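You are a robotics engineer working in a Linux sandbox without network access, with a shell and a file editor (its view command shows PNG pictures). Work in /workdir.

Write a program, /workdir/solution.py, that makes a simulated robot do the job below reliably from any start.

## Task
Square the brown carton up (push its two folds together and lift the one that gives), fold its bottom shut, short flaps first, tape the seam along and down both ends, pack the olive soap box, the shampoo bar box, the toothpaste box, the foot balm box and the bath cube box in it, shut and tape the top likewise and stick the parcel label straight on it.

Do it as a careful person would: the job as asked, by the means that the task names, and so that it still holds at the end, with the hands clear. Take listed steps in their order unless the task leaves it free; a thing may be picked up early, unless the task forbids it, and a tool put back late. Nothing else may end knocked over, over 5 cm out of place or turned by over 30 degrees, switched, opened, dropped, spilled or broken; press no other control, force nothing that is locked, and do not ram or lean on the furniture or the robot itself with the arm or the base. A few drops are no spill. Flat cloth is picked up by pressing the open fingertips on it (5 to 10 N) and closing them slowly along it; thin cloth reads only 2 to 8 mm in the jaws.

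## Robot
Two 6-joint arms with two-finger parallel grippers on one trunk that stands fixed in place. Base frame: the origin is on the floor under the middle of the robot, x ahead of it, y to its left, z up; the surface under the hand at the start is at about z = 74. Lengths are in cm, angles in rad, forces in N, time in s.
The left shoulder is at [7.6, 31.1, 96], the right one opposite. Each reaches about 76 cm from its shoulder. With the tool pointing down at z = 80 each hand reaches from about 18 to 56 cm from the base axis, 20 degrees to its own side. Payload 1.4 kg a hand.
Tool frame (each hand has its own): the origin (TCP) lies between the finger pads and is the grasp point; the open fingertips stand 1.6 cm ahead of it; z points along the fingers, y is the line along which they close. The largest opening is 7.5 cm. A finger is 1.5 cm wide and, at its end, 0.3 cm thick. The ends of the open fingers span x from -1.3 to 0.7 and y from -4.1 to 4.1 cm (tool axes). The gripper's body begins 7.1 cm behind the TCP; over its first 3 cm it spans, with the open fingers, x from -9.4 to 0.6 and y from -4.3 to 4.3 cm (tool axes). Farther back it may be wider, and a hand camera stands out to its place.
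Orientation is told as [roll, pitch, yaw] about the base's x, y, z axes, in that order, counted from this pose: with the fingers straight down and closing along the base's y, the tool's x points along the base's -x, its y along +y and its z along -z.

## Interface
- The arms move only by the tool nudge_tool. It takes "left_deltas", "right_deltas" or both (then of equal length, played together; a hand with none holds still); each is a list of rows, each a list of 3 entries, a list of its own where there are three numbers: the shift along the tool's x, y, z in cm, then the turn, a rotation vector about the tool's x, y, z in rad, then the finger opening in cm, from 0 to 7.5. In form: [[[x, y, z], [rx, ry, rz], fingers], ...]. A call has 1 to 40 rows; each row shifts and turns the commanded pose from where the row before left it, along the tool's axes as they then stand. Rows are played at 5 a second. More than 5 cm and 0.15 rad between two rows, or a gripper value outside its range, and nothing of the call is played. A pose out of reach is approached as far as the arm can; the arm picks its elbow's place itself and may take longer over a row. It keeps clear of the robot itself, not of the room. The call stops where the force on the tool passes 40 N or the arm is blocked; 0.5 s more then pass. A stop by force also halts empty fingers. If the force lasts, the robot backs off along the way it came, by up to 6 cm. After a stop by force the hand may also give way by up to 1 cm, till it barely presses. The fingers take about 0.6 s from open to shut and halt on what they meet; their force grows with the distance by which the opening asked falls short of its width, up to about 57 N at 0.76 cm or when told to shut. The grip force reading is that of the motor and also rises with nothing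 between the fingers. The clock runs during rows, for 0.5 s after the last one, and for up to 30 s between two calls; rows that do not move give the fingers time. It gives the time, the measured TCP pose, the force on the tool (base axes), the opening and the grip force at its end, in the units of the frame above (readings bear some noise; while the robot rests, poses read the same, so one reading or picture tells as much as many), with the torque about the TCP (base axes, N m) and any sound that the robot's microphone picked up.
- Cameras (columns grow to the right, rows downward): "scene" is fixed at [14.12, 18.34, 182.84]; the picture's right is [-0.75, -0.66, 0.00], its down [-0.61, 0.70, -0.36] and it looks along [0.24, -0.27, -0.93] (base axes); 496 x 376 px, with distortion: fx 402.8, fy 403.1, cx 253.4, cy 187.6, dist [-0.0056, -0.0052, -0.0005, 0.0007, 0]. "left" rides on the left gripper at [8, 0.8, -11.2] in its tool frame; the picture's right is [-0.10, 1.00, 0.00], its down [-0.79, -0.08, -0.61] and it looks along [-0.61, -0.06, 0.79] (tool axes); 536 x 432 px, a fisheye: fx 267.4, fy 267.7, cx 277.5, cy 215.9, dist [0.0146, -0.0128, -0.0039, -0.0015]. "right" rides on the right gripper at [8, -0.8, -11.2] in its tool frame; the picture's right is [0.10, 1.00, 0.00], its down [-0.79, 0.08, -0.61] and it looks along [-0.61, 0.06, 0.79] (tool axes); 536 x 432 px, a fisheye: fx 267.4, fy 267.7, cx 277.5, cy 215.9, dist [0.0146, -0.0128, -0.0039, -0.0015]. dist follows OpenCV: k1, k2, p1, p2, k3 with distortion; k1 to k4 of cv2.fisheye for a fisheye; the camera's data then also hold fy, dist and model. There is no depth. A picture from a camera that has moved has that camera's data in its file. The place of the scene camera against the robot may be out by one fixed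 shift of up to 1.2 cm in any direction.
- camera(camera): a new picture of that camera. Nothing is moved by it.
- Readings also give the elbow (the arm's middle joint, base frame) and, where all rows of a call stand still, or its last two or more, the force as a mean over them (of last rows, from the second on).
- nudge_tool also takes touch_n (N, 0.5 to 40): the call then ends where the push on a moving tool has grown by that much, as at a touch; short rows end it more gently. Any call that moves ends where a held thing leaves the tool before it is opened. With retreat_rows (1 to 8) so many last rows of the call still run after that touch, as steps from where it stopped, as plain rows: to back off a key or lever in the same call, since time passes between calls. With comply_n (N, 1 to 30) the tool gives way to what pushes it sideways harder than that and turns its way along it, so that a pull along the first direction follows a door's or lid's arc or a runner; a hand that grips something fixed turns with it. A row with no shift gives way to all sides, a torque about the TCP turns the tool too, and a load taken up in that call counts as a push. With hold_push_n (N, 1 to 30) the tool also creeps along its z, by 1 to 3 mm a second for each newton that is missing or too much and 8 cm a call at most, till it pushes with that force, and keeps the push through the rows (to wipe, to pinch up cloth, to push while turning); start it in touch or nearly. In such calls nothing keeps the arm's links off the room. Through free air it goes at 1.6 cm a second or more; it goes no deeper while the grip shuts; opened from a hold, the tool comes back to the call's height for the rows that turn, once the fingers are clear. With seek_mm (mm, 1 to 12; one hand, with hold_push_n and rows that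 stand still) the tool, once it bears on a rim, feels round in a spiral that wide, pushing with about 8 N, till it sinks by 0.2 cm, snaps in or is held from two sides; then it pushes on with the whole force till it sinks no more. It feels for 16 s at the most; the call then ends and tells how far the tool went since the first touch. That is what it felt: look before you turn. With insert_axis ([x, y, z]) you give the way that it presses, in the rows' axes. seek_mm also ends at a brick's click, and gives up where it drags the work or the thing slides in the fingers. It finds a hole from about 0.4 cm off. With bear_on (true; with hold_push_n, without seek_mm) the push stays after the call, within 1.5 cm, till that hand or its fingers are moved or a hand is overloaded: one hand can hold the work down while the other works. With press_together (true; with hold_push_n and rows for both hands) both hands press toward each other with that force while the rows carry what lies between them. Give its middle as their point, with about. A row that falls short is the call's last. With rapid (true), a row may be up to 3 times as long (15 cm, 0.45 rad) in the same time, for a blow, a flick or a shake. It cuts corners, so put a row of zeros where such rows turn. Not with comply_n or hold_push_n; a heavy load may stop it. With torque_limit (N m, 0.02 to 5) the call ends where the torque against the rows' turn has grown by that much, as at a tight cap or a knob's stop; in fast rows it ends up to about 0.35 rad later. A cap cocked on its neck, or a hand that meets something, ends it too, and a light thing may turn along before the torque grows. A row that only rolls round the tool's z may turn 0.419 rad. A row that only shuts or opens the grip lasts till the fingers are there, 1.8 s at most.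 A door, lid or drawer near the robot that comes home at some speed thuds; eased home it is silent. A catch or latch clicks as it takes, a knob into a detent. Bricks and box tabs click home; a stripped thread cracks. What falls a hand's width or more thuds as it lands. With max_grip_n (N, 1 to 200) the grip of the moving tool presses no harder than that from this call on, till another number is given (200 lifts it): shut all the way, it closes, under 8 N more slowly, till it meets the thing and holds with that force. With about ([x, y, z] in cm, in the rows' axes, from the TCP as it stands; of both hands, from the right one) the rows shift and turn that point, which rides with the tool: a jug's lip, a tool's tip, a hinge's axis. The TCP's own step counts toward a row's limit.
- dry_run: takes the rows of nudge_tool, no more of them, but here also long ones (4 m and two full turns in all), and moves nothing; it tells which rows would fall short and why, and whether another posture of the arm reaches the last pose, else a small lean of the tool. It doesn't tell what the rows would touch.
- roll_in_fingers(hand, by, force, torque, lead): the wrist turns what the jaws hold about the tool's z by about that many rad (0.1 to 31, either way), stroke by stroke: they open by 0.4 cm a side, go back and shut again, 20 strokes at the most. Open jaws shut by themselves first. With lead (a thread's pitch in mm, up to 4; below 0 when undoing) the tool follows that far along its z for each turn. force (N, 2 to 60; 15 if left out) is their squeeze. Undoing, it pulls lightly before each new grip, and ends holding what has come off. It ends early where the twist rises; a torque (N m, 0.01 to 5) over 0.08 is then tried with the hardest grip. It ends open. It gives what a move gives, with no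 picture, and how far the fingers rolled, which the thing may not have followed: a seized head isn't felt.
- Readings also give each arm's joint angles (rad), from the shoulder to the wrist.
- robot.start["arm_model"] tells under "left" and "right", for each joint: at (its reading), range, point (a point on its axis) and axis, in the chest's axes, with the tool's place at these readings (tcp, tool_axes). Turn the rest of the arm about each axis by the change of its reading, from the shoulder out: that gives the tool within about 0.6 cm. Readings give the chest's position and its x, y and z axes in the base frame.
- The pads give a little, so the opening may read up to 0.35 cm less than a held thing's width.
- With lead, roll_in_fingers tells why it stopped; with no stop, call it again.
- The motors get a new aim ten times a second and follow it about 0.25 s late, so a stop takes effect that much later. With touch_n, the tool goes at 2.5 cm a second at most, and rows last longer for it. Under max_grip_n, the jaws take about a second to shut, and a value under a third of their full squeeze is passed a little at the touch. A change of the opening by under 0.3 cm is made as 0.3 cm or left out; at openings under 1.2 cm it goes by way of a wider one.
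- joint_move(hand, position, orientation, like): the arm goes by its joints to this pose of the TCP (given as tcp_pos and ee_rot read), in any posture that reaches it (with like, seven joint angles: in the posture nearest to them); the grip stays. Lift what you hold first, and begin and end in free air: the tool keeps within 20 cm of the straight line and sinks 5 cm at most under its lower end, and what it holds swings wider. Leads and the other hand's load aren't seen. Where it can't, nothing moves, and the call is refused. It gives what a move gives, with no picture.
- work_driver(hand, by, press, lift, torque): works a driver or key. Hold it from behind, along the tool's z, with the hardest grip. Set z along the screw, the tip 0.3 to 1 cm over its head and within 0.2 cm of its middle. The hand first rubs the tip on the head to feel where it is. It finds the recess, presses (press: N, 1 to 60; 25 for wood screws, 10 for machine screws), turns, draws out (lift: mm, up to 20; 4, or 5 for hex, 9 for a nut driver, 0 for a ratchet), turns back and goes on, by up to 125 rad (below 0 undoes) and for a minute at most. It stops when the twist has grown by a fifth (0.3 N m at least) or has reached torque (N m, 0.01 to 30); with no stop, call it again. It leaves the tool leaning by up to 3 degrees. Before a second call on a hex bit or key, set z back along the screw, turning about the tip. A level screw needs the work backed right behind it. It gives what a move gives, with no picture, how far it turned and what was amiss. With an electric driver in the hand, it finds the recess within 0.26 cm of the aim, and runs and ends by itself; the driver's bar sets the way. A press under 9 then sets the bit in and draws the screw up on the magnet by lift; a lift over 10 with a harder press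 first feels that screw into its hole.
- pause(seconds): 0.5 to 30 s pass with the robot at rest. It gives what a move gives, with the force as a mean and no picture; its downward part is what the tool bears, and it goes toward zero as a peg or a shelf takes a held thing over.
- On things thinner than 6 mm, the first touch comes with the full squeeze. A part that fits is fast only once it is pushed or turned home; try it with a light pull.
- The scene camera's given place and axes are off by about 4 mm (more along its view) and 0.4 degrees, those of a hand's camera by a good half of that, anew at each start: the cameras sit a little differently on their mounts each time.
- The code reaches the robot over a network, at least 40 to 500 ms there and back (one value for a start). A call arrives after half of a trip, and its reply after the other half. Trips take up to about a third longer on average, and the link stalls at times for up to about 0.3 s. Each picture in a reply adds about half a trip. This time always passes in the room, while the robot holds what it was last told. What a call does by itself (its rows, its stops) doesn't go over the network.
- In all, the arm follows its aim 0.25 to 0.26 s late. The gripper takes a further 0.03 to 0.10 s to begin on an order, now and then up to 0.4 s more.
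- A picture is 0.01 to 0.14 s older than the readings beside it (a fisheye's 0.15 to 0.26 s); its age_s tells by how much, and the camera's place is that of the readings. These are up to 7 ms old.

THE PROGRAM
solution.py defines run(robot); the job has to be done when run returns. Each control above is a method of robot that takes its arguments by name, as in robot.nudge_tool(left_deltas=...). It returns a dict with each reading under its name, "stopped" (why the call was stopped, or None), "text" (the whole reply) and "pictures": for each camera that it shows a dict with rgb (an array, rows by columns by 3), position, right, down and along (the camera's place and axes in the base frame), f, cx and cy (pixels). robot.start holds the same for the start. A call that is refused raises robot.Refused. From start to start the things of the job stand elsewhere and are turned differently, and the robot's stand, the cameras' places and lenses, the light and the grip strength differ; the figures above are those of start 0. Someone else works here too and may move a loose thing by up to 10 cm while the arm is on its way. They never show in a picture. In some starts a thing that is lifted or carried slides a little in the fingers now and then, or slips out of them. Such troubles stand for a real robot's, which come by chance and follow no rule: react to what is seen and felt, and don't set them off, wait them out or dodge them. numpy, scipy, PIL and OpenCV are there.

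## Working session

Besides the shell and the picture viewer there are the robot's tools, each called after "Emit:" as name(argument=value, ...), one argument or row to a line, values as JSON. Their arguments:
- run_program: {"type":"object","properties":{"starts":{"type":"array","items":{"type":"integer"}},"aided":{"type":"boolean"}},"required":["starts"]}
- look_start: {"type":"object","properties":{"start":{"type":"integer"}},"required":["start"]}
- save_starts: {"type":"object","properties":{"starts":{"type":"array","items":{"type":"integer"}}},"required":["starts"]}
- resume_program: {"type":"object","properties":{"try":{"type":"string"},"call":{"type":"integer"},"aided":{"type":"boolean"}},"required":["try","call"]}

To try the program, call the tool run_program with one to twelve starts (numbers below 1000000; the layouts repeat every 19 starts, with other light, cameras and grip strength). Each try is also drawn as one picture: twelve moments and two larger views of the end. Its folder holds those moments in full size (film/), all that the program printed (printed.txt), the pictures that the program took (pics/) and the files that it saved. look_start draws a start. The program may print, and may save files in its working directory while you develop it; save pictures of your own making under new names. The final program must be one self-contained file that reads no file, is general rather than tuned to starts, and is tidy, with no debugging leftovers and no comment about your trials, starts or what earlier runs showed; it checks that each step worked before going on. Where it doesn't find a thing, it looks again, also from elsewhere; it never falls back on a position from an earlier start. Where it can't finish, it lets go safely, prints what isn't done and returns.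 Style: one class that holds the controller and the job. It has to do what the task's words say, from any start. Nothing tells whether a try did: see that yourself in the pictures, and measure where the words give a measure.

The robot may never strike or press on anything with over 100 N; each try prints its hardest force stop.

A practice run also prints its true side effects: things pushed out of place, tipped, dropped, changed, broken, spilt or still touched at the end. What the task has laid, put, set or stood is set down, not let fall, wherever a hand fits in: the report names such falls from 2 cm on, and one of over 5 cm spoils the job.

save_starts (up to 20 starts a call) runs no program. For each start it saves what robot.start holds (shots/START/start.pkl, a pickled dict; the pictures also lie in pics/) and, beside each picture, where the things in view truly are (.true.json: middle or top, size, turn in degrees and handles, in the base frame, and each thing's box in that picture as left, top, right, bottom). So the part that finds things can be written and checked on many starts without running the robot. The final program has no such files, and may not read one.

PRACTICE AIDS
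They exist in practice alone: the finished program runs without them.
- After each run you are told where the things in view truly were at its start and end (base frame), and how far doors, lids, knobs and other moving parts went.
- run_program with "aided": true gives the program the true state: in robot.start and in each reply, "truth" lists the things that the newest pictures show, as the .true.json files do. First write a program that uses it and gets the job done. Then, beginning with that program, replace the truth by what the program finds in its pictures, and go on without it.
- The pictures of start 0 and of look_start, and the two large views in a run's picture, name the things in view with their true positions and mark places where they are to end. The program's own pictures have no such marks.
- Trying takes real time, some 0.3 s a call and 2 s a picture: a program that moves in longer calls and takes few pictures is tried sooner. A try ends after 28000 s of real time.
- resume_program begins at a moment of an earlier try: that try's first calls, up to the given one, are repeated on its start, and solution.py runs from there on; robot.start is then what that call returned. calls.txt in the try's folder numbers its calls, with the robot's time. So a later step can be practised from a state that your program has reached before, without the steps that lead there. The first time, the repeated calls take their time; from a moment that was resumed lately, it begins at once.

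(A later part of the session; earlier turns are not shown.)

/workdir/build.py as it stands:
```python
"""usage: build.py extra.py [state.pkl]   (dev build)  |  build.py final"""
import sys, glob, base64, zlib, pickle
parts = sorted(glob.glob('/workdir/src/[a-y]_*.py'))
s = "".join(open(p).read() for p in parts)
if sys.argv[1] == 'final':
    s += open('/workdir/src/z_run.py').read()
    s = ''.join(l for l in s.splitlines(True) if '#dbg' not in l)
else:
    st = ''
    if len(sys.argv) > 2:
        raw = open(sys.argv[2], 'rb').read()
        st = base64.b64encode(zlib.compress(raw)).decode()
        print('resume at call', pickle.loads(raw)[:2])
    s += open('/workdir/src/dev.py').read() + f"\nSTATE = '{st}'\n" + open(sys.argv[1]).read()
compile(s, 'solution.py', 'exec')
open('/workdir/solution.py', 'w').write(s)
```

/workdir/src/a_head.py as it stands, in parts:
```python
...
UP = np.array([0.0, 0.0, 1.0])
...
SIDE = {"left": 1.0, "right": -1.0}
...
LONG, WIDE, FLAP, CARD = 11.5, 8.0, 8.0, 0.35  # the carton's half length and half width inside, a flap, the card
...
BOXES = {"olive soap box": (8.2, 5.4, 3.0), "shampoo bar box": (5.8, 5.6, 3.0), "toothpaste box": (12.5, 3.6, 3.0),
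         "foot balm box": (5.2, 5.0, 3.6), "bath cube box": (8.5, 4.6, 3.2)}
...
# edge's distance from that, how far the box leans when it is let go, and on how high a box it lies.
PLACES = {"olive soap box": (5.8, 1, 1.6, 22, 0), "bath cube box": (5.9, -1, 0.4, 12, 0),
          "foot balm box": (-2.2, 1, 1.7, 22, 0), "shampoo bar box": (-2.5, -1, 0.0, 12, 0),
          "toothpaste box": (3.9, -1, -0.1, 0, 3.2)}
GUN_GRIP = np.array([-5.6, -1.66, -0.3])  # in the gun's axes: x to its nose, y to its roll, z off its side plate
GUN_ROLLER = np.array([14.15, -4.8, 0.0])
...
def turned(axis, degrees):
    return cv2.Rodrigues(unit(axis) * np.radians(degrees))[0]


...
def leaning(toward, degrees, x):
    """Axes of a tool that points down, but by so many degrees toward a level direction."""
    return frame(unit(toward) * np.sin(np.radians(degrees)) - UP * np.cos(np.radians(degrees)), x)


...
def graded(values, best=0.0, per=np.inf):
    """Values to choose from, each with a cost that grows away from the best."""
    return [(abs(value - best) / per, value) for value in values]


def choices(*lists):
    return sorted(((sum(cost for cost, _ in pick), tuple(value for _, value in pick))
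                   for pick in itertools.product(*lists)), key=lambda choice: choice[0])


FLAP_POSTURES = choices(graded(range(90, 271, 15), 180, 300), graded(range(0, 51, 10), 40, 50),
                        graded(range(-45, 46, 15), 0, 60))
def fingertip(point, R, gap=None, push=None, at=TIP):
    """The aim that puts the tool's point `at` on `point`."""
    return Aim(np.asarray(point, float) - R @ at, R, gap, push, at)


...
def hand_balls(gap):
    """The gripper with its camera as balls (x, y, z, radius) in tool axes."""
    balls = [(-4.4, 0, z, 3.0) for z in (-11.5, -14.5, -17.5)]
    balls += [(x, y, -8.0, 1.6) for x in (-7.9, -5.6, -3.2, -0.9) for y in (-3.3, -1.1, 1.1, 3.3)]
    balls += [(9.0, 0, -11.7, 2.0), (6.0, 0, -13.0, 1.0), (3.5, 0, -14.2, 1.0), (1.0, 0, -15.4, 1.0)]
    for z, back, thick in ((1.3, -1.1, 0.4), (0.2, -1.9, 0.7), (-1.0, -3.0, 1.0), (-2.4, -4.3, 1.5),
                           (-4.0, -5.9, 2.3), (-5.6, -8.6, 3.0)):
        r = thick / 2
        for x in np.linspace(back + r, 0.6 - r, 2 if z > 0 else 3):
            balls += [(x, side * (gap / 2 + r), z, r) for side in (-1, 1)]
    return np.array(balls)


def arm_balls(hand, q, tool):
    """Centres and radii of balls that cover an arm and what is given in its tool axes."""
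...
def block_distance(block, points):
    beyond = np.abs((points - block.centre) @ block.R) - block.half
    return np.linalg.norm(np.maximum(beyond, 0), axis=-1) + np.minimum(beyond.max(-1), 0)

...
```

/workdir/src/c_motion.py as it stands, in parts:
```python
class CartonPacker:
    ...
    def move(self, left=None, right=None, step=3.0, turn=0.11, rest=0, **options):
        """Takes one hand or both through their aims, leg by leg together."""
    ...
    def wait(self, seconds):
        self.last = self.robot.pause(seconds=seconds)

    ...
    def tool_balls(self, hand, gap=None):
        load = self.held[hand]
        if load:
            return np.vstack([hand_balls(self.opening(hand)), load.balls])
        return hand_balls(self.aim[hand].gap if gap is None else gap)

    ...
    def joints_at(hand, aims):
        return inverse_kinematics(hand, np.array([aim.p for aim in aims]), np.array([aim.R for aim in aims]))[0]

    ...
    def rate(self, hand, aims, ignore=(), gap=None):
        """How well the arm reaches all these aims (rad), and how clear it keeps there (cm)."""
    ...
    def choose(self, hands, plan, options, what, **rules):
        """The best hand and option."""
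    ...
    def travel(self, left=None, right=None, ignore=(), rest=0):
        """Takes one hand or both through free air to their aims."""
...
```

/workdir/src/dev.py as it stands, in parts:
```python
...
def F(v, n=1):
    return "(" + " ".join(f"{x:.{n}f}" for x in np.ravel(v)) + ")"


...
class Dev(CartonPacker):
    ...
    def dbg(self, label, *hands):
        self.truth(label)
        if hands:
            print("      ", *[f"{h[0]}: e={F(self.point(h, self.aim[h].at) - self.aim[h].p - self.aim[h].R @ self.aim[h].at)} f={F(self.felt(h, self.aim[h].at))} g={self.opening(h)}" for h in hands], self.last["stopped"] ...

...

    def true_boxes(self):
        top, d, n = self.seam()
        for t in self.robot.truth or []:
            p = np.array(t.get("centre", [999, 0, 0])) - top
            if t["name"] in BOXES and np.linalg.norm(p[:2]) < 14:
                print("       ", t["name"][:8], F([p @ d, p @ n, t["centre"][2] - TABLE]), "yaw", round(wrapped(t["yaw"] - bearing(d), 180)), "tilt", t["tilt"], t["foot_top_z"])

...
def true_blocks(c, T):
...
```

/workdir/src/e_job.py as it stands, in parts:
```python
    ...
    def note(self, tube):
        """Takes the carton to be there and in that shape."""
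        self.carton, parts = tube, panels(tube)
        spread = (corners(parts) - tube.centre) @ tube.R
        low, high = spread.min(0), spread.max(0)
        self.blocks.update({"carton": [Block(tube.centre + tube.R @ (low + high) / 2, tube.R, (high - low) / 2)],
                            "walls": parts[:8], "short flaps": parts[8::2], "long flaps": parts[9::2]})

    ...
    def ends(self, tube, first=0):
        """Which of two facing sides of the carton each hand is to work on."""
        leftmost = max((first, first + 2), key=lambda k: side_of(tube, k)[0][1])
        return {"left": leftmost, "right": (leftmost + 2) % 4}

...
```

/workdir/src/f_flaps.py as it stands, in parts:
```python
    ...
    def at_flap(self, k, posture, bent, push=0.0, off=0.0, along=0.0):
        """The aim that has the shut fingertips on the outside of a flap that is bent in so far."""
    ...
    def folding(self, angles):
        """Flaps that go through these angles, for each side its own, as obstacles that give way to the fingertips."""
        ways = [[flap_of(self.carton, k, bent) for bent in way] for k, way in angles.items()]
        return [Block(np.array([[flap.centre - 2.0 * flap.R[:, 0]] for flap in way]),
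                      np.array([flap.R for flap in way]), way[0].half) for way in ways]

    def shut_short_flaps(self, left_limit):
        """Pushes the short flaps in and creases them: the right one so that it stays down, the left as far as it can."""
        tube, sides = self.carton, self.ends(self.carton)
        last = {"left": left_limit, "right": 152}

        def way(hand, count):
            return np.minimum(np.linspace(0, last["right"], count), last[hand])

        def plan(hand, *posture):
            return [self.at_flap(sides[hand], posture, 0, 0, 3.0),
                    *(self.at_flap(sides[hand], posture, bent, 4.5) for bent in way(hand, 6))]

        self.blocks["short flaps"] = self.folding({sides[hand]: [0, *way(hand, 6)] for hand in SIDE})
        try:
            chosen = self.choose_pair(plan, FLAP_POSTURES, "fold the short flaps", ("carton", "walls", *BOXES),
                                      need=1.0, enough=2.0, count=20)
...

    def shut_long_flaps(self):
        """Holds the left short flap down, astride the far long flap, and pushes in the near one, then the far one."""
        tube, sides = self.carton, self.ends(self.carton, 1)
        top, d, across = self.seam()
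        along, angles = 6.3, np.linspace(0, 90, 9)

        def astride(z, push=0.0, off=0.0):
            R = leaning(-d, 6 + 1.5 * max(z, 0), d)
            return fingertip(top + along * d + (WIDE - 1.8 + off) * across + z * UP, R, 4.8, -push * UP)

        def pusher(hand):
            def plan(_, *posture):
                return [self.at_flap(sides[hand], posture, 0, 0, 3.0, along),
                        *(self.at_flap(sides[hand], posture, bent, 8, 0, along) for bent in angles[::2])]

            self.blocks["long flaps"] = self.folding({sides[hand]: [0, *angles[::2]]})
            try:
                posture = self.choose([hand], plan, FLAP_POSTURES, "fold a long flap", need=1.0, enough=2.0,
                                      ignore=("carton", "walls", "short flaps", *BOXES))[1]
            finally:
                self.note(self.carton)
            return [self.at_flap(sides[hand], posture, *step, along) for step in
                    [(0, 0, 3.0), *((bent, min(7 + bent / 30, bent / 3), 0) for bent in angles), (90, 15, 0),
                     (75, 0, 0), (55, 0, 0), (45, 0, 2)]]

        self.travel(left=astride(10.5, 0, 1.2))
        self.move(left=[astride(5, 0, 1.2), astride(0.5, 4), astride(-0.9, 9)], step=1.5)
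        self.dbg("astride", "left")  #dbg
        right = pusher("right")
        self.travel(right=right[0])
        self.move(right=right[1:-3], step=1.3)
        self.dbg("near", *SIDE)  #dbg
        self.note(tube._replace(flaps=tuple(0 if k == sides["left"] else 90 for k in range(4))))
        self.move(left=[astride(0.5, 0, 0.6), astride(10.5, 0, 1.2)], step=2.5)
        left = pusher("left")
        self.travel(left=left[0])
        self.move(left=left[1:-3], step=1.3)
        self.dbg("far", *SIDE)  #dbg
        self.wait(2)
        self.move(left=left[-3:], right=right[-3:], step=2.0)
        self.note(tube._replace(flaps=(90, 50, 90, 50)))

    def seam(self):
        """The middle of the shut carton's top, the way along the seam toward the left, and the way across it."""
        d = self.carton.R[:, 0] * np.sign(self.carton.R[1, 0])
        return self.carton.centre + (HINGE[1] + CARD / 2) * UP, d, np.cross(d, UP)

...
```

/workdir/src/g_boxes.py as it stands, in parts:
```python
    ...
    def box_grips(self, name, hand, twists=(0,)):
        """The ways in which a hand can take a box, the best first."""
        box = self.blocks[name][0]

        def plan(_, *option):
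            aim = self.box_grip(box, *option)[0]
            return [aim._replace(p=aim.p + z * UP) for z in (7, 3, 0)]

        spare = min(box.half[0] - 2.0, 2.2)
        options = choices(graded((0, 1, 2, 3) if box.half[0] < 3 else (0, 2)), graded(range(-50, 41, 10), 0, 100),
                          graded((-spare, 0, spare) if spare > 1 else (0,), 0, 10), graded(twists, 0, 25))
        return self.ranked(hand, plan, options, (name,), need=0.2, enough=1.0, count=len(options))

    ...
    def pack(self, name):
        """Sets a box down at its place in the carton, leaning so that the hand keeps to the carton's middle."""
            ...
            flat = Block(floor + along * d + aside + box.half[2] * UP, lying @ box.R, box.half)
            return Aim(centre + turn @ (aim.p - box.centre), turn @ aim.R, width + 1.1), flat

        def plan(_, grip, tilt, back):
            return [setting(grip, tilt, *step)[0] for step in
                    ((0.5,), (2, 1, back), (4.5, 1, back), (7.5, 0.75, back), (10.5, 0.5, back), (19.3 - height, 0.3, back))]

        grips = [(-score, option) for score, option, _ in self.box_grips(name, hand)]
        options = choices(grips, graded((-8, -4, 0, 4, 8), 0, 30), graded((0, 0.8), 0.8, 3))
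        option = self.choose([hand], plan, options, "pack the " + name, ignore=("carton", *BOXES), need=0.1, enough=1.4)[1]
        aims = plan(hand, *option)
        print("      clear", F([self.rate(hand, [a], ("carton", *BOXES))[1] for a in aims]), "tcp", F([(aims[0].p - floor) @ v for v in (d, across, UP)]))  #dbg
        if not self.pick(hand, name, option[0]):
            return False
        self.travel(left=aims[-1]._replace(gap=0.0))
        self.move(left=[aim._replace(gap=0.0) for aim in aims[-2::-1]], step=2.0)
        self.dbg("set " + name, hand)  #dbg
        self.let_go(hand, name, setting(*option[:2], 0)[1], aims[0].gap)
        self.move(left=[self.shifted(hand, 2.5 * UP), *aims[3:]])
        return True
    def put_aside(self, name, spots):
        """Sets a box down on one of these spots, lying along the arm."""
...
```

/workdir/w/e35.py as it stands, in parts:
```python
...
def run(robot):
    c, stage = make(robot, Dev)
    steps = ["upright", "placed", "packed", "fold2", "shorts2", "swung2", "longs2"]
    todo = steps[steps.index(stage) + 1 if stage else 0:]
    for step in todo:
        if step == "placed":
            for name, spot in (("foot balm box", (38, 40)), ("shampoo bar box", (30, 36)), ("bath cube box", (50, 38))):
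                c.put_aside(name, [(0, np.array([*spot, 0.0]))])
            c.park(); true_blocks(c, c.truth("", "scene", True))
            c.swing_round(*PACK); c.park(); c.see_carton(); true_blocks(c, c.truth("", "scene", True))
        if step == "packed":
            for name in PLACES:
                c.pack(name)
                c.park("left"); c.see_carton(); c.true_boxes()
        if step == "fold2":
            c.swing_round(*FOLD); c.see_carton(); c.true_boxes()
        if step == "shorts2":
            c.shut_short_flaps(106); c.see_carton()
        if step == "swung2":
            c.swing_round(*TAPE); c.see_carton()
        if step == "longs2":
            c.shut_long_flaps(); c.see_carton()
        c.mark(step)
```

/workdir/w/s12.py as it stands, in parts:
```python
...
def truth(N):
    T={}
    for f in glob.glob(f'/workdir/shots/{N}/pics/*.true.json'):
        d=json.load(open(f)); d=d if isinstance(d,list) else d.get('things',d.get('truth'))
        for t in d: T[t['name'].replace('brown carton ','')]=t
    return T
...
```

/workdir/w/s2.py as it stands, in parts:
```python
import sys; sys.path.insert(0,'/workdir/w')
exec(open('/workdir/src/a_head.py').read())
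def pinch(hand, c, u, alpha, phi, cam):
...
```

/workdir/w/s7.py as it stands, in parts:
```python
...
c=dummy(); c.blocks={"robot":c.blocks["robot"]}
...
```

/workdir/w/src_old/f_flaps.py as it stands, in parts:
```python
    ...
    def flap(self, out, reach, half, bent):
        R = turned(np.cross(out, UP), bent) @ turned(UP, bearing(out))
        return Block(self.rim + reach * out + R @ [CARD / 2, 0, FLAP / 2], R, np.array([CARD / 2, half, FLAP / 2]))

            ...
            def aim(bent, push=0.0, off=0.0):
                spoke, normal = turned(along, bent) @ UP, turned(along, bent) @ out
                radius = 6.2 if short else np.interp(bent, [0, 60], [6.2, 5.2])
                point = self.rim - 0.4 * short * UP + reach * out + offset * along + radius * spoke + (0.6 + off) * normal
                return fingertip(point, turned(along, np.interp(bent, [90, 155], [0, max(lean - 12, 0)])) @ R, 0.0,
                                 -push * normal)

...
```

View /workdir/runs/061_start17/film.png

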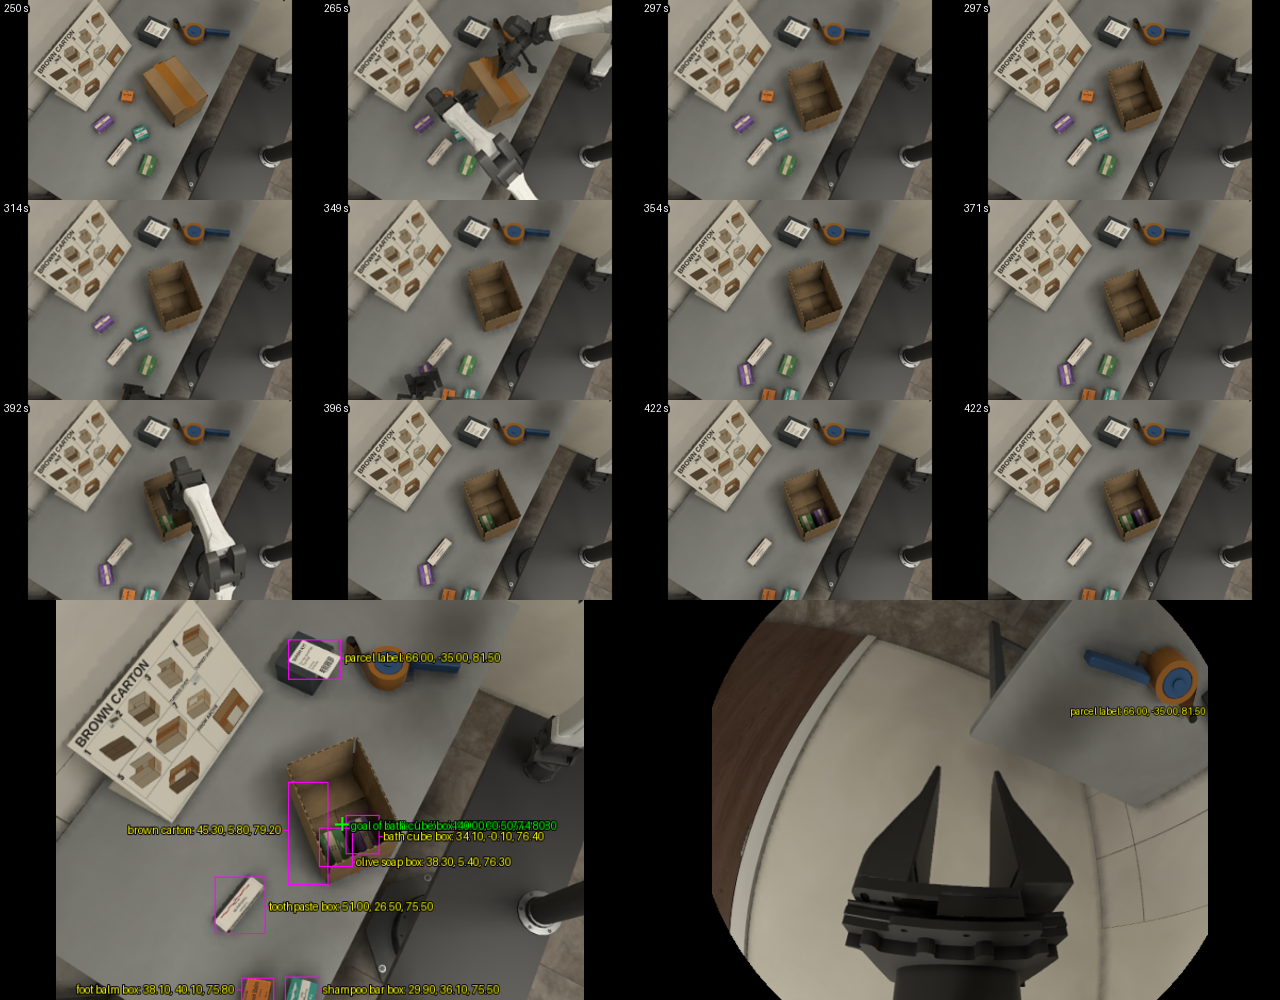

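```bash
cd /workdir
python3 - <<'EOF'
p='src/a_head.py'; s=open(p).read()
a=s.index("PLACES = "); b=s.index("GUN_GRIP =")
s=s[:a]+'''PLACES = {"shampoo bar box": (-8.2, 1, 1.3, 24, 0), "foot balm box": (-8.5, -1, 0.5, 14, 0),
          "olive soap box": (-0.4, 1, 1.4, 22, 0), "bath cube box": (-0.6, -1, 0.5, 12, 0),
          "toothpaste box": (-3.5, 1, 1.6, 12, 3.0)}
'''+s[b:]
s=s.replace("balls += [(9.0, 0, -11.7, 2.0), (6.0, 0, -13.0, 1.0), (3.5, 0, -14.2, 1.0), (1.0, 0, -15.4, 1.0)]",
"balls += [(9.0, 0, -11.7, 1.8), (6.5, 0, -12.5, 1.2), (4.0, 0, -13.0, 1.5), (1.2, 0, -13.5, 1.9)]")
open(p,'w').write(s)
p='src/g_boxes.py'; s=open(p).read()
s=s.replace('''        spare = min(box.half[0] - 2.0, 2.2)
        options = choices(graded((0, 1, 2, 3) if box.half[0] < 3 else (0, 2)), graded(range(-50, 41, 10), 0, 100),
                          graded((-spare, 0, spare) if spare > 1 else (0,), 0, 10), graded(twists, 0, 25))''',
'''        spare = min(box.half[0] - 1.6, 2.6)
        options = choices(graded((0, 1, 2, 3) if box.half[0] < 3 else (0, 2)), graded(range(-50, 21, 10), -20, 200),
                          graded((-spare, 0, spare), 0, 10), graded(twists, 0, 25))''')
s=s.replace('''        options = choices(grips, graded((-8, -4, 0, 4, 8), 0, 30), graded((0, 0.8), 0.8, 3))
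        option = self.choose([hand], plan, options, "pack the " + name, ignore=("carton", *BOXES), need=0.1, enough=1.4)[1]''',
'''        options = choices(grips, graded((-8, -4, 0, 4, 8), 0, 40), graded((0, -0.8), 0, 10))
        option = self.choose([hand], plan, options, "pack the " + name, ignore=("carton", *BOXES), need=-0.8, enough=3)[1]''')
s=s.replace('''        print("      clear", F([self.rate(hand, [a], ("carton", *BOXES))[1] for a in aims]),''','''        print("      clear", [self.nearest(hand, a) for a in aims],''')
open(p,'w').write(s)
p='src/dev.py'; s=open(p).read()
s=s.replace('''    def true_boxes(self):''','''    def nearest(self, hand, aim, names=("walls", "short flaps", "long flaps")):
        tool = self.tool_balls(hand, aim.gap)
        cen, rad = arm_balls(hand, self.joints_at(hand, [aim])[0], tool)
        d, nm, k, i = min(((block_distance(b, cen) - rad).min(), nm, k, (block_distance(b, cen) - rad).argmin()) for nm in names for k, b in enumerate(self.blocks[nm]))
        return f"{d:.1f} {nm[0]}{k} {F(tool[i - 13][:3], 0) if i >= 13 else i}"

    def true_boxes(self):''')
open(p,'w').write(s)

p='src/f_flaps.py'; s=open(p).read()
s=s.replace('''    def shut_short_flaps(self, left_limit):
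        """Pushes the short flaps in and creases them: the right one so that it stays down, the left as far as it can."""
        tube, sides = self.carton, self.ends(self.carton)
        last = {"left": left_limit, "right": 152}

        def way(hand, count):
            return np.minimum(np.linspace(0, last["right"], count), last[hand])
''','''    def shut_short_flaps(self, **last):
        """Pushes the short flaps in and creases them, each hand to its last angle."""
        tube, sides = self.carton, self.ends(self.carton)

        def way(hand, count):
            return np.minimum(np.linspace(0, max(last.values()), count), last[hand])
''')
a=s.index("    def shut_long_flaps"); b=s.index("    def seam(")
s=s[:a]+'''    def shut_long_flaps(self):
        """Holds the right short flap down, astride the near long flap, and pushes in the far one, then the near one."""
        tube, sides = self.carton, self.ends(self.carton, 1)
        top, d, across = self.seam()
        angles = np.linspace(0, 90, 9)

        def astride(z, push=0.0, off=0.0):
            R = turned(d, 1.2 * max(z, 0)) @ leaning(-d, 6 + max(z, 0), d)
            return fingertip(top - 6.3 * d - (WIDE - 1.8 + off) * across + z * UP, R, 4.8, -push * UP)

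        def pusher(hand):
            def plan(_, along, posture):
                return [self.at_flap(sides[hand], posture, 0, 0, 3.0, along),
                        *(self.at_flap(sides[hand], posture, bent, 8, 0, along) for bent in angles[::2])]

            self.blocks["long flaps"] = self.folding({sides[hand]: [0, *angles[::2]]})
            try:
                along, posture = self.choose([hand], plan, choices(graded((-6, -3, 0), -6, 10), FLAP_POSTURES),
                                             "fold a long flap", ignore=("carton", "walls", "short flaps", *BOXES),
                                             need=0.5, enough=2.0)[1]
            finally:
                self.note(self.carton)
            return [self.at_flap(sides[hand], posture, *step, along) for step in
                    [(0, 0, 3.0), *((bent, min(7 + bent / 30, bent / 3), 0) for bent in angles), (90, 15, 0),
                     (75, 0, 0), (55, 0, 0), (45, 0, 2)]]

        self.travel(right=astride(10.5, 0, 1.2))
        self.move(right=[astride(5, 0, 1.2), astride(0.5, 4), astride(-0.9, 9)], step=1.5)
        self.dbg("astride", "right")  #dbg
        left = pusher("left")
        self.travel(left=left[0])
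        self.move(left=left[1:-3], step=1.3)
        self.dbg("far", *SIDE)  #dbg
        self.note(tube._replace(flaps=tuple(0 if k == sides["right"] else 90 for k in range(4))))
        self.move(right=[astride(0.5, 0, 0.6), astride(10.5, 0, 1.2)], step=2.5)
        right = pusher("right")
        self.travel(right=right[0])
        self.move(right=right[1:-3], step=1.3)
        self.dbg("near", *SIDE)  #dbg
        self.wait(2)
        self.move(left=left[-3:], right=right[-3:], step=2.0)
        self.note(tube._replace(flaps=(90, 50, 90, 50)))

'''+s[b:]
open(p,'w').write(s)
p='w/e35.py'; s=open(p).read()
s=s.replace("c.shut_short_flaps(106)","c.shut_short_flaps(left=152, right=108)")
open(p,'w').write(s)
EOF
python3 build.py w/e35.py runs/061_start17/state_placed.pkl && time python3 w/dry.py 2>&1 | grep -v ": e=" | tail -40
```

```text
resume at call (168, 'placed')
   choose pack the shampoo bar box [(np.float64(-1.65), 'left', ((2, -30, np.float64(1.2999999999999998), 0), -8, 0))]
      clear ['0.7 l1 10', '1.0 s0 (-7 5 -6)', '1.0 s0 (-7 -5 -6)', '1.1 s0 (-7 -5 -6)', '1.7 l0 (-1 4 -4)', '5.0 l0 (0 4 1)'] tcp (-6.7 2.8 4.3)
  see carton (40.0 -0.5 79.3) yaw -40 shear 90 flaps (1 1 -1 1) | expected (40.0 -0.5 79.3) -40 90
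   choose pack the foot balm box [(np.float64(-1.42), 'left', ((3, -40, np.float64(1.0), 0), 0, 0))]
      clear ['0.6 s0 (-7 -5 -6)', '0.6 s0 (-7 -5 -6)', '0.6 s0 (-7 5 -6)', '0.8 l1 (-1 -5 -6)', '1.7 l1 (-1 -4 -4)', '5.0 s0 (0 3 1)'] tcp (-7.5 -2.5 4.3)
  see carton (40.0 -0.5 79.3) yaw -40 shear 90 flaps (1 1 -1 1) | expected (40.0 -0.5 79.3) -40 90
   choose pack the olive soap box [(np.float64(-1.75), 'left', ((2, -20, np.float64(-2.4999999999999996), 0), 0, 0))]
      clear ['0.2 s1 (9 0 -12)', '0.2 s1 (9 0 -12)', '0.3 s1 (9 0 -12)', '0.6 s1 (9 0 -12)', '1.7 l0 (-1 4 -4)', '4.8 l0 (0 3 1)'] tcp (-2.9 2.9 4.0)
  see carton (40.0 -0.5 79.3) yaw -40 shear 90 flaps (1 1 -1 1) | expected (40.0 -0.5 79.3) -40 90
   choose pack the bath cube box [(np.float64(-1.99), 'left', ((0, -40, 0, 0), 0, 0))]
      clear ['-0.8 s1 (4 0 -13)', '-0.7 s1 (4 0 -13)', '-0.7 s1 (6 0 -12)', '-0.8 s1 (6 0 -12)', '-0.0 s1 (9 0 -12)', '5.2 l1 (0 -3 1)'] tcp (-0.6 -2.4 3.8)
  see carton (40.0 -0.5 79.3) yaw -40 shear 90 flaps (1 1 -1 1) | expected (40.0 -0.5 79.3) -40 90
   choose pack the toothpaste box [(np.float64(-1.37), 'left', ((0, -20, 0, 0), 0, 0))]
      clear ['0.9 s1 (9 0 -12)', '0.8 l0 (-1 4 -6)', '0.8 l0 (-1 4 -6)', '1.6 l0 (-1 4 -4)', '3.0 l0 (-0 3 -2)', '5.2 l0 (0 3 1)'] tcp (-3.5 3.0 3.5)
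  see carton (40.0 -0.5 79.3) yaw -40 shear 90 flaps (1 1 -1 1) | expected (40.0 -0.5 79.3) -40 90
== packed
   pair take the carton by its flaps -1.09 {'left': (1, -40, 0, 7), 'right': (1, 0, 0, 3.5)} ['(0.35 6.21)', '(0.24 5.22)']
  see carton (41.0 -4.0 79.3) yaw -90 shear 90 flaps (1 1 -1 1) | expected (41.0 -4.0 79.3) -90 90
== fold2
   pair fold the short flaps -0.01 {'left': (180, 40, 0), 'right': (180, 40, 0)} ['(0.64 1.97)', '(0.54 2.07)']
  see carton (41.0 -4.0 79.3) yaw -90 shear 90 flaps (62 0 95 0) | expected (41.0 -4.0 79.3) -90 90
== shorts2
   pair take the carton by its flaps -1.9 {'left': (1, -40, 0, 7), 'right': (1, 10, 5, 0)} ['(0.35 6.21)', '(0.10 5.09)']
  see carton (40.5 -7.0 79.3) yaw -31 shear 90 flaps (62 0 95 0) | expected (40.5 -7.0 79.3) -31 90
== swung2
   choose fold a long flap [(-0.75, 'left', (-6, (195, 50, 30)))]
   choose fold a long flap [(-0.15, 'right', (-6, (135, 40, 0)))]
  see carton (40.5 -7.0 79.3) yaw -31 shear 90 flaps (90 50 90 50) | expected (40.5 -7.0 79.3) -31 90
== longs2
calls 69 time 177
real	0m11.736s
user	0m11.464s
sys	0m0.208s
```

```bash
cd /workdir && python3 - <<'EOF'
p='src/a_head.py'; s=open(p).read()
s=s.replace('"olive soap box": (-0.4, 1, 1.4, 22, 0), "bath cube box": (-0.6,','"olive soap box": (-0.7, 1, 1.4, 22, 0), "bath cube box": (-0.7,')
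open(p,'w').write(s)
p='src/g_boxes.py'; s=open(p).read()
s=s.replace("need=-0.8, enough=3","need=0.1, enough=3")
open(p,'w').write(s)
p='w/e35.py'; s=open(p).read()
s=s.replace('''                c.pack(name)
''','''                try:
                    c.pack(name)
                except Trouble as e:
                    print(e)
                    c.put_aside(name, [(0, np.array([42.0, 28.0, 0]))])
                    true_blocks(c, {k: t for k, t in c.truth("", "scene", True).items() if k == name})
                    c.pack(name)
''')
open(p,'w').write(s)
EOF
python3 build.py w/e35.py runs/061_start17/state_placed.pkl && time python3 w/dry.py 2>&1 | grep -v ": e=" | head -18
```

```text
resume at call (168, 'placed')
   choose pack the shampoo bar box [(np.float64(-1.65), 'left', ((2, -30, np.float64(1.2999999999999998), 0), -8, 0))]
      clear ['0.7 l1 10', '1.0 s0 (-7 5 -6)', '1.0 s0 (-7 -5 -6)', '1.1 s0 (-7 -5 -6)', '1.7 l0 (-1 4 -4)', '5.0 l0 (0 4 1)'] tcp (-6.7 2.8 4.3)
  see carton (40.0 -0.5 79.3) yaw -40 shear 90 flaps (1 1 -1 1) | expected (40.0 -0.5 79.3) -40 90
   choose pack the foot balm box [(np.float64(-1.42), 'left', ((3, -40, np.float64(1.0), 0), 0, 0))]
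      clear ['0.6 s0 (-7 -5 -6)', '0.6 s0 (-7 -5 -6)', '0.6 s0 (-7 5 -6)', '0.8 l1 (-1 -5 -6)', '1.7 l1 (-1 -4 -4)', '5.0 s0 (0 3 1)'] tcp (-7.5 -2.5 4.3)
  see carton (40.0 -0.5 79.3) yaw -40 shear 90 flaps (1 1 -1 1) | expected (40.0 -0.5 79.3) -40 90
   choose pack the olive soap box [(np.float64(-1.7), 'left', ((2, -20, np.float64(-2.4999999999999996), 0), 0, 0))]
      clear ['0.5 s1 (9 0 -12)', '0.5 s1 (9 0 -12)', '0.6 s1 (9 0 -12)', '0.9 s1 (9 0 -12)', '1.7 l0 (-1 4 -4)', '4.8 l0 (0 3 1)'] tcp (-3.2 2.9 4.0)
  see carton (40.0 -0.5 79.3) yaw -40 shear 90 flaps (1 1 -1 1) | expected (40.0 -0.5 79.3) -40 90
there is no way to pack the bath cube box
   choose move the bath cube box [(np.float64(-0.04), 'left', ((0, -20, 0, 0), array([42., 28.,  0.]), 180))]
   choose pack the bath cube box [(np.float64(-1.68), 'left', ((0, -20, -2.6, 0), 0, 0))]
      clear ['0.6 s1 (9 0 -12)', '0.6 s1 (9 0 -12)', '0.7 s1 (9 0 -12)', '1.0 s1 (9 0 -12)', '2.0 l1 (-1 -4 -4)', '5.2 l1 (0 -3 1)'] tcp (-3.3 -2.4 3.8)
  see carton (40.0 -0.5 79.3) yaw -40 shear 90 flaps (1 1 -1 1) | expected (40.0 -0.5 79.3) -40 90
   choose pack the toothpaste box [(np.float64(-1.37), 'left', ((0, -20, 0, 0), 0, 0))]
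      clear ['0.9 s1 (9 0 -12)', '0.8 l0 (-1 4 -6)', '0.8 l0 (-1 4 -6)', '1.6 l0 (-1 4 -4)', '3.0 l0 (-0 3 -2)', '5.2 l0 (0 3 1)'] tcp (-3.5 3.0 3.5)
  see carton (40.0 -0.5 79.3) yaw -40 shear 90 flaps (1 1 -1 1) | expected (40.0 -0.5 79.3) -40 90
== packed
real	0m12.114s
user	0m12.090s
sys	0m0.133s
```

Emit:
resume_program(
  try="061_start17",
  call=168,
  aided=true,
)

```text
start 17: the program ran to its end; ended at 606 s after 88 calls; force stops 0; side effects: kit carton front top is still touched; shampoo bar box was let fall 2 cm into its place; picture: runs/062_start17/film.png
truly, at the start (base frame, cm): brown carton middle [44.0, -7.0, 74.2], turned -90.0 degrees; olive soap box middle [37.2, 25.6, 75.5], turned -82.0 degrees; brown carton inside top [39.5, -7.0, 82.3], turned -90.0 degrees; shampoo bar box middle [47.0, 14.9, 75.5], turned 52.0 degrees; toothpaste box middle [51.0, 26.6, 75.5], turned 82.0 degrees; foot balm box middle [61.7, 2.4, 75.8], turned -160.0 degrees; bath cube box middle [64.6, 19.1, 75.6], turned -110.0 degrees; parcel label middle [66.0, -35.0, 81.5], turned -90.0 degrees; brown carton front bottom flap middle [34.9, -7.0, 74.2], turned to 0.0 degrees (shut 90.0, open 0.0); brown carton left bottom flap middle [35.3, -3.5, 74.8], turned to 0.0 degrees (shut 90.0, open 0.0); brown carton back bottom flap middle [34.9, -23.0, 75.1], turned to 0.0 degrees (shut 90.0, open 0.0); brown carton left wall middle [44.0, -3.5, 74.8], turned to 2.0 degrees (shut 90.0, open 0.0); brown carton back wall middle [44.0, -23.0, 75.1], turned to 178.0 degrees (shut 90.0, open 0.0); brown carton front top flap middle [53.1, -7.0, 74.2], turned to 0.0 degrees (shut 90.0, open 0.0); brown carton left top flap middle [52.7, -3.5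, 74.8], turned to 0.0 degrees (shut 90.0, open 0.0); brown carton back top flap middle [53.1, -23.0, 75.1], turned to 0.0 degrees (shut 90.0, open 0.0)
truly, at the end (base frame, cm): brown carton middle [43.9, -1.8, 79.2], turned -33.0 degrees; toothpaste box middle [44.0, -8.3, 79.2], turned 146.0 degrees; foot balm box middle [44.2, -16.6, 76.5], turned -125.0 degrees; bath cube box middle [38.1, -12.0, 76.3], turned 147.0 degrees; parcel label middle [66.0, -35.0, 81.5], turned -90.0 degrees; brown carton front top flap middle [43.7, -2.0, 88.4], turned to 4.0 degrees (shut 90.0, open 0.0); brown carton back top flap middle [37.0, -13.1, 86.9], turned to 51.0 degrees (shut 90.0, open 0.0); brown carton right top flap middle [45.9, -13.1, 84.0], turned to 88.7 degrees (shut 90.0, open 0.0); brown carton back wall middle [35.3, -15.7, 79.2], turned to 92.0 degrees (shut 90.0, open 0.0); brown carton left top flap middle [33.3, -4.4, 83.5], turned to 96.0 degrees (shut 90.0, open 0.0); brown carton right bottom flap middle [45.9, -13.1, 74.6], turned to 89.8 degrees (shut 90.0, open 0.0); brown carton back bottom flap middle [37.5, -12.3, 74.2], turned to 90.1 degrees (shut 90.0, open 0.0); brown carton left wall middle [29.8, -2.3, 79.2], turned to 88.0 degrees (shut 90.0, open 0.0); blue tape gun middle [46.3, -46.9, 76.9], turned 21.0 degrees; label feeder middle [68.6, -35.0, 77.7], turned -90.0 degrees; leaflet middle [85.4, -3.0, 87.3], turned -90.0 degrees
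truly, parts that move: brown carton front bottom flap turns from 90 (shut) to 0 (open) degrees: 0 at the start, 0 to 90.4 on the way, 90.2 at the end; brown carton left bottom flap turns from 90 (shut) to 0 (open) degrees: 0 at the start, 0 to 99.1 on the way, 89.9 at the end; brown carton back bottom flap turns from 90 (shut) to 0 (open) degrees: 0 at the start, 0 to 90.5 on the way, 90.1 at the end; brown carton left wall turns from 90 (shut) to 0 (open) degrees: 2 at the start, 2 to 88 on the way, 88 at the end; brown carton back wall turns from 90 (shut) to 0 (open) degrees: 178 at the start, 92 to 178 on the way, 92 at the end; brown carton front top flap turns from 90 (shut) to 0 (open) degrees: 0 at the start, -1.3 to 8.3 on the way, 4 at the end; brown carton left top flap turns from 90 (shut) to 0 (open) degrees: 0 at the start, -1.2 to 158.3 on the way, 96 at the end; brown carton back top flap turns from 90 (shut) to 0 (open) degrees: 0 at the start, -3 to 90.3 on the way, 51 at the end
=90 ftf=1 ltf=-1 rtf=1 ([45.2, 5.8, 79.2], -39.0, 90) 
       l: e=(0.1 0.1 0.2) f=(0.9 -0.9 -1.5) g=0.25 r: e=(-0.1 -0.3 -0.0) f=(0.1 0.2 0.1) g=0.28 
  T231 led wall=88 bbf=90 btf=-3 ftf=3 ltf=-1 rtf=1 ([50.1, -4.0, 79.3], -88.0, 90) 
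       l: e=(0.5 0.0 0.7) f=(0.2 0.0 -2.0) g=0.25 r: e=(0.4 -0.7 0.1) f=(-0.8 0.7 0.1) g=0.26 
  see carton (41.9 -4.3 79.3) yaw -88 shear 90 flaps (1 1 -1 -1) | expected (41.0 -4.0 79.3) -90 90
        olive so (-0.9 3.2 2.1) yaw 1 tilt 3 [74.4, 77.8]
        shampoo  (-8.2 3.5 2.2) yaw 3 tilt 0 [74.7, 77.7]
        toothpas (-3.7 2.8 5.2) yaw -1 tilt 3 [77.4, 81.1]
        bath cub (-0.9 -3.6 2.3) yaw 0 tilt 0 [74.7, 77.9]
== fold2 call 234 t=536
   pair fold the short flaps -0.01 {'left': (180, 40, 0), 'right': (180, 40, 0)} ['(0.65 1.97)', '(0.47 2.07)']
  T236 pushed wall=88 btf=-1 fbf=90 lbf=90 ltf=158 rbf=90 rtf=112 ([50.1, -4.0, 79.2], -88.0, 90) 
       l: e=(-0.2 1.0 -0.0) f=(-0.1 2.7 -2.9) g=0.0 r: e=(0.1 -0.8 -0.1) f=(-0.1 0.2 -5.0) g=0.0 
  see carton (41.9 -4.3 79.3) yaw -88 shear 90 flaps (67 0 96 -1) | expected (41.9 -4.3 79.3) -88 90
== shorts2 call 239 t=559
   pair take the carton by its flaps -1.86 {'left': (1, -50, 0, 0), 'right': (-1, 0, 0, 7)} ['(0.35 7.15)', '(0.05 4.91)']
  T242 gripped wall=88 bbf=90 btf=-1 ftf=2 ltf=96 rbf=90 rtf=67 ([50.1, -3.8, 79.2], -88.0, 90) 
       l: e=(0.1 0.2 0.2) f=(0.5 -1.0 -0.7) g=0.26 r: e=(-0.0 -0.1 -0.0) f=(-0.2 0.1 -0.1) g=0.28 
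  T243 led wall=88 bbf=90 ftf=1 ltf=96 rbf=90 rtf=67 ([44.2, 0.7, 79.2], -30.0, 90) 
       l: e=(0.2 0.7 -0.2) f=(1.1 -1.5 -0.7) g=0.26 r: e=(-0.1 0.4 -0.0) f=(-0.1 -1.1 0.4) g=0.26 
  see carton (40.0 -6.4 79.3) yaw -30 shear 90 flaps (67 1 96 -0) | expected (40.5 -7.0 79.3) -31 90
== swung2 call 246 t=578
  T248 astride wall=88 ftf=1 ltf=96 rtf=88 ([44.1, 0.7, 79.2], -30.0, 90) 
       r: e=(-0.7 -0.3 0.8) f=(1.0 0.9 -13.0) g=4.76 
   choose fold a long flap [(-0.75, 'left', (-6, (195, 50, 30)))]
  T250 far wall=88 btf=3 ftf=8 ltf=96 rtf=89 ([44.1, -0.5, 79.2], -32.0, 90) 
       l: e=(2.1 4.6 -1.7) f=(-1.6 -7.9 -16.5) g=0.0 r: e=(-1.3 -0.8 0.7) f=(1.3 1.2 -13.2) g=4.77 
   choose fold a long flap [(-0.15, 'right', (-6, (135, 40, 0)))]
  T253 near wall=88 btf=90 ftf=8 ltf=96 rtf=90 ([44.0, -0.6, 79.2], -32.0, 90) 
       l: e=(2.1 4.5 -1.7) f=(-1.6 -7.7 -16.3) g=0.0 r: e=(-2.6 -2.1 -0.3) f=(4.5 8.2 -23.5) g=0.0 
  see carton (39.4 -8.7 79.3) yaw -33 shear 90 flaps (89 4 96 51) | expected (40.0 -6.4 79.3) -30 90
== longs2 call 256 t=606
```

```bash
cd /workdir && grep -v "choose\|clear" runs/062_start17/printed.txt | cut -c1-150 | head -52; ls runs/062_start17/film runs/062_start17/pics | tr '\n' ' '
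```

```text
  T171 picked shampoo bar box wall=88 bbf=90 fbf=90 ftf=1 lbf=98 ltf=-1 rbf=98 ([45.3, 5.8, 79.2], -40.0, 90) 
       l: e=(0.1 -0.0 0.2) f=(0.2 0.6 -2.2) g=5.58 
  T174 set shampoo bar box wall=88 bbf=90 fbf=90 ftf=1 rbf=98 rtf=1 ([45.3, 5.8, 79.2], -40.0, 90) 
       l: e=(0.2 -0.1 0.4) f=(1.4 -0.3 -1.0) g=5.58 
  see carton (40.0 -0.6 79.3) yaw -40 shear 90 flaps (1 1 -1 1) | expected (40.0 -0.5 79.3) -40 90
        shampoo  (-8.5 3.7 2.7) yaw 4 tilt 7 [74.8, 78.5]
  T181 picked foot balm box wall=88 bbf=90 fbf=90 ftf=1 lbf=98 ltf=-1 ([45.3, 5.7, 79.2], -40.0, 90) 
       l: e=(0.2 0.0 0.2) f=(1.4 0.4 -2.0) g=5.07 
  T184 set foot balm box wall=88 bbf=90 fbf=90 ftf=1 rbf=97 rtf=1 ([45.3, 5.7, 79.2], -40.0, 90) 
       l: e=(0.2 -0.2 0.5) f=(1.0 -1.8 -1.9) g=5.07 
  see carton (40.0 -0.6 79.3) yaw -40 shear 90 flaps (1 1 -1 1) | expected (40.0 -0.6 79.3) -40 90
        shampoo  (-8.5 3.7 2.7) yaw 4 tilt 7 [74.8, 78.5]
        foot bal (-8.8 -3.9 3.0) yaw 89 tilt 7 [74.9, 79.1]
  T191 picked olive soap box wall=88 bbf=90 fbf=90 ftf=1 lbf=98 ltf=-1 rbf=97 ([45.3, 5.7, 79.2], -40.0, 90) 
       l: e=(0.1 0.1 0.2) f=(0.5 -0.4 -1.7) g=5.41 
  T194 set olive soap box wall=88 bbf=90 fbf=90 ftf=1 lbf=98 rbf=95 rtf=1 ([45.3, 5.7, 79.2], -40.0, 90) 
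       l: e=(0.2 0.1 0.3) f=(0.8 0.0 -0.8) g=5.41 
  see carton (40.0 -0.6 79.3) yaw -40 shear 90 flaps (1 1 -1 1) | expected (40.0 -0.6 79.3) -40 90
        olive so (-0.9 3.3 2.5) yaw 1 tilt 9 [74.4, 78.7]
        shampoo  (-8.4 3.6 2.6) yaw 4 tilt 5 [74.8, 78.3]
        foot bal (-8.8 -3.9 2.9) yaw 89 tilt 5 [74.8, 78.9]
there is no way to pack the bath cube box
  T201 picked bath cube box wall=88 bbf=90 fbf=90 ftf=1 lbf=98 ltf=-1 rbf=95 ([45.3, 5.7, 79.2], -40.0, 90) 
       l: e=(0.2 0.1 0.2) f=(0.6 -0.1 -1.0) g=4.54 
  T210 picked bath cube box wall=88 bbf=90 fbf=90 ftf=1 lbf=98 ltf=-1 rbf=95 ([45.3, 5.7, 79.2], -40.0, 90) 
       l: e=(0.1 0.1 0.2) f=(0.4 -0.2 -1.4) g=4.51 
  T213 set bath cube box wall=88 bbf=90 fbf=90 ftf=1 lbf=95 rbf=95 rtf=1 ([45.3, 5.7, 79.2], -40.0, 90) 
       l: e=(-0.0 0.0 0.6) f=(0.3 -1.4 -2.3) g=4.51 
  see carton (40.0 -0.6 79.3) yaw -40 shear 90 flaps (1 1 -1 1) | expected (40.0 -0.6 79.3) -40 90
        olive so (-0.9 3.3 2.1) yaw 1 tilt 3 [74.4, 77.8]
        shampoo  (-8.3 3.6 2.2) yaw 4 tilt 0 [74.7, 77.7]
        foot bal (-8.5 -3.9 2.5) yaw 89 tilt 0 [74.7, 78.3]
        bath cub (-1.0 -3.5 2.4) yaw 1 tilt 0 [74.7, 78.0]
  T220 picked toothpaste box wall=88 bbf=90 fbf=90 ftf=1 lbf=90 ltf=-1 rbf=90 ([45.3, 5.7, 79.2], -40.0, 90) 
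       l: e=(0.1 0.0 0.2) f=(0.4 -0.0 -0.9) g=3.58 
  T223 set toothpaste box wall=88 bbf=90 fbf=90 ftf=1 rbf=90 rtf=1 ([45.3, 5.7, 79.2], -40.0, 90) 
       l: e=(-0.1 0.0 0.4) f=(1.0 -0.1 -1.7) g=3.58 
  see carton (40.0 -0.6 79.3) yaw -40 shear 90 flaps (1 1 -1 1) | expected (40.0 -0.6 79.3) -40 90
        olive so (-0.9 3.3 2.1) yaw 1 tilt 3 [74.4, 77.8]
        shampoo  (-8.3 3.6 2.2) yaw 4 tilt 0 [74.7, 77.7]
        toothpas (-3.8 2.9 5.2) yaw 0 tilt 3 [77.4, 81.1]
        foot bal (-8.5 -3.9 2.5) yaw 89 tilt 0 [74.7, 78.3]
        bath cub (-1.0 -3.5 2.4) yaw 1 tilt 0 [74.7, 78.0]
== packed call 227 t=518
   pair take the carton by its flaps -1.09 {'left': (1, -40, 0, 7), 'right': (1, 0, 0, 3.5)} ['(0.35 6.21)', '(0.24 5.22)']
  T230 gripped wall=88 bbf=90 ftf=1 ltf=-1 rtf=1 ([45.2, 5.8, 79.2], -39.0, 90) 
       l: e=(0.1 0.1 0.2) f=(0.9 -0.9 -1.5) g=0.25 r: e=(-0.1 -0.3 -0.0) f=(0.1 0.2 0.1) g=0.28 
  T231 led wall=88 bbf=90 btf=-3 ftf=3 ltf=-1 rtf=1 ([50.1, -4.0, 79.3], -88.0, 90) 
       l: e=(0.5 0.0 0.7) f=(0.2 0.0 -2.0) g=0.25 r: e=(0.4 -0.7 0.1) f=(-0.8 0.7 0.1) g=0.26 
  see carton (41.9 -4.3 79.3) yaw -88 shear 90 flaps (1 1 -1 -1) | expected (41.0 -4.0 79.3) -90 90
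        olive so (-0.9 3.2 2.1) yaw 1 tilt 3 [74.4, 77.8]
        shampoo  (-8.2 3.5 2.2) yaw 3 tilt 0 [74.7, 77.7]
runs/062_start17/film: 00_297s.png 01_330s.png 02_371s.png 03_371s.png 04_398s.png 05_424s.png 06_450s.png 07_491s.png 08_518s.png 09_536s.png 10_578s.png 11_606s.png  runs/062_start17/pics: 210_scene.json 210_scene.png 221_scene.json 221_scene.png 232_scene.json 232_scene.png 243_scene.json 243_scene.png 252_scene.json 252_scene.png 262_scene.json 262_scene.png 273_scene.json 273_scene.png 280_scene.json 280_scene.png 285_scene.json 285_scene.png 292_scene.json 292_scene.png 302_scene.json 302_scene.png 
```

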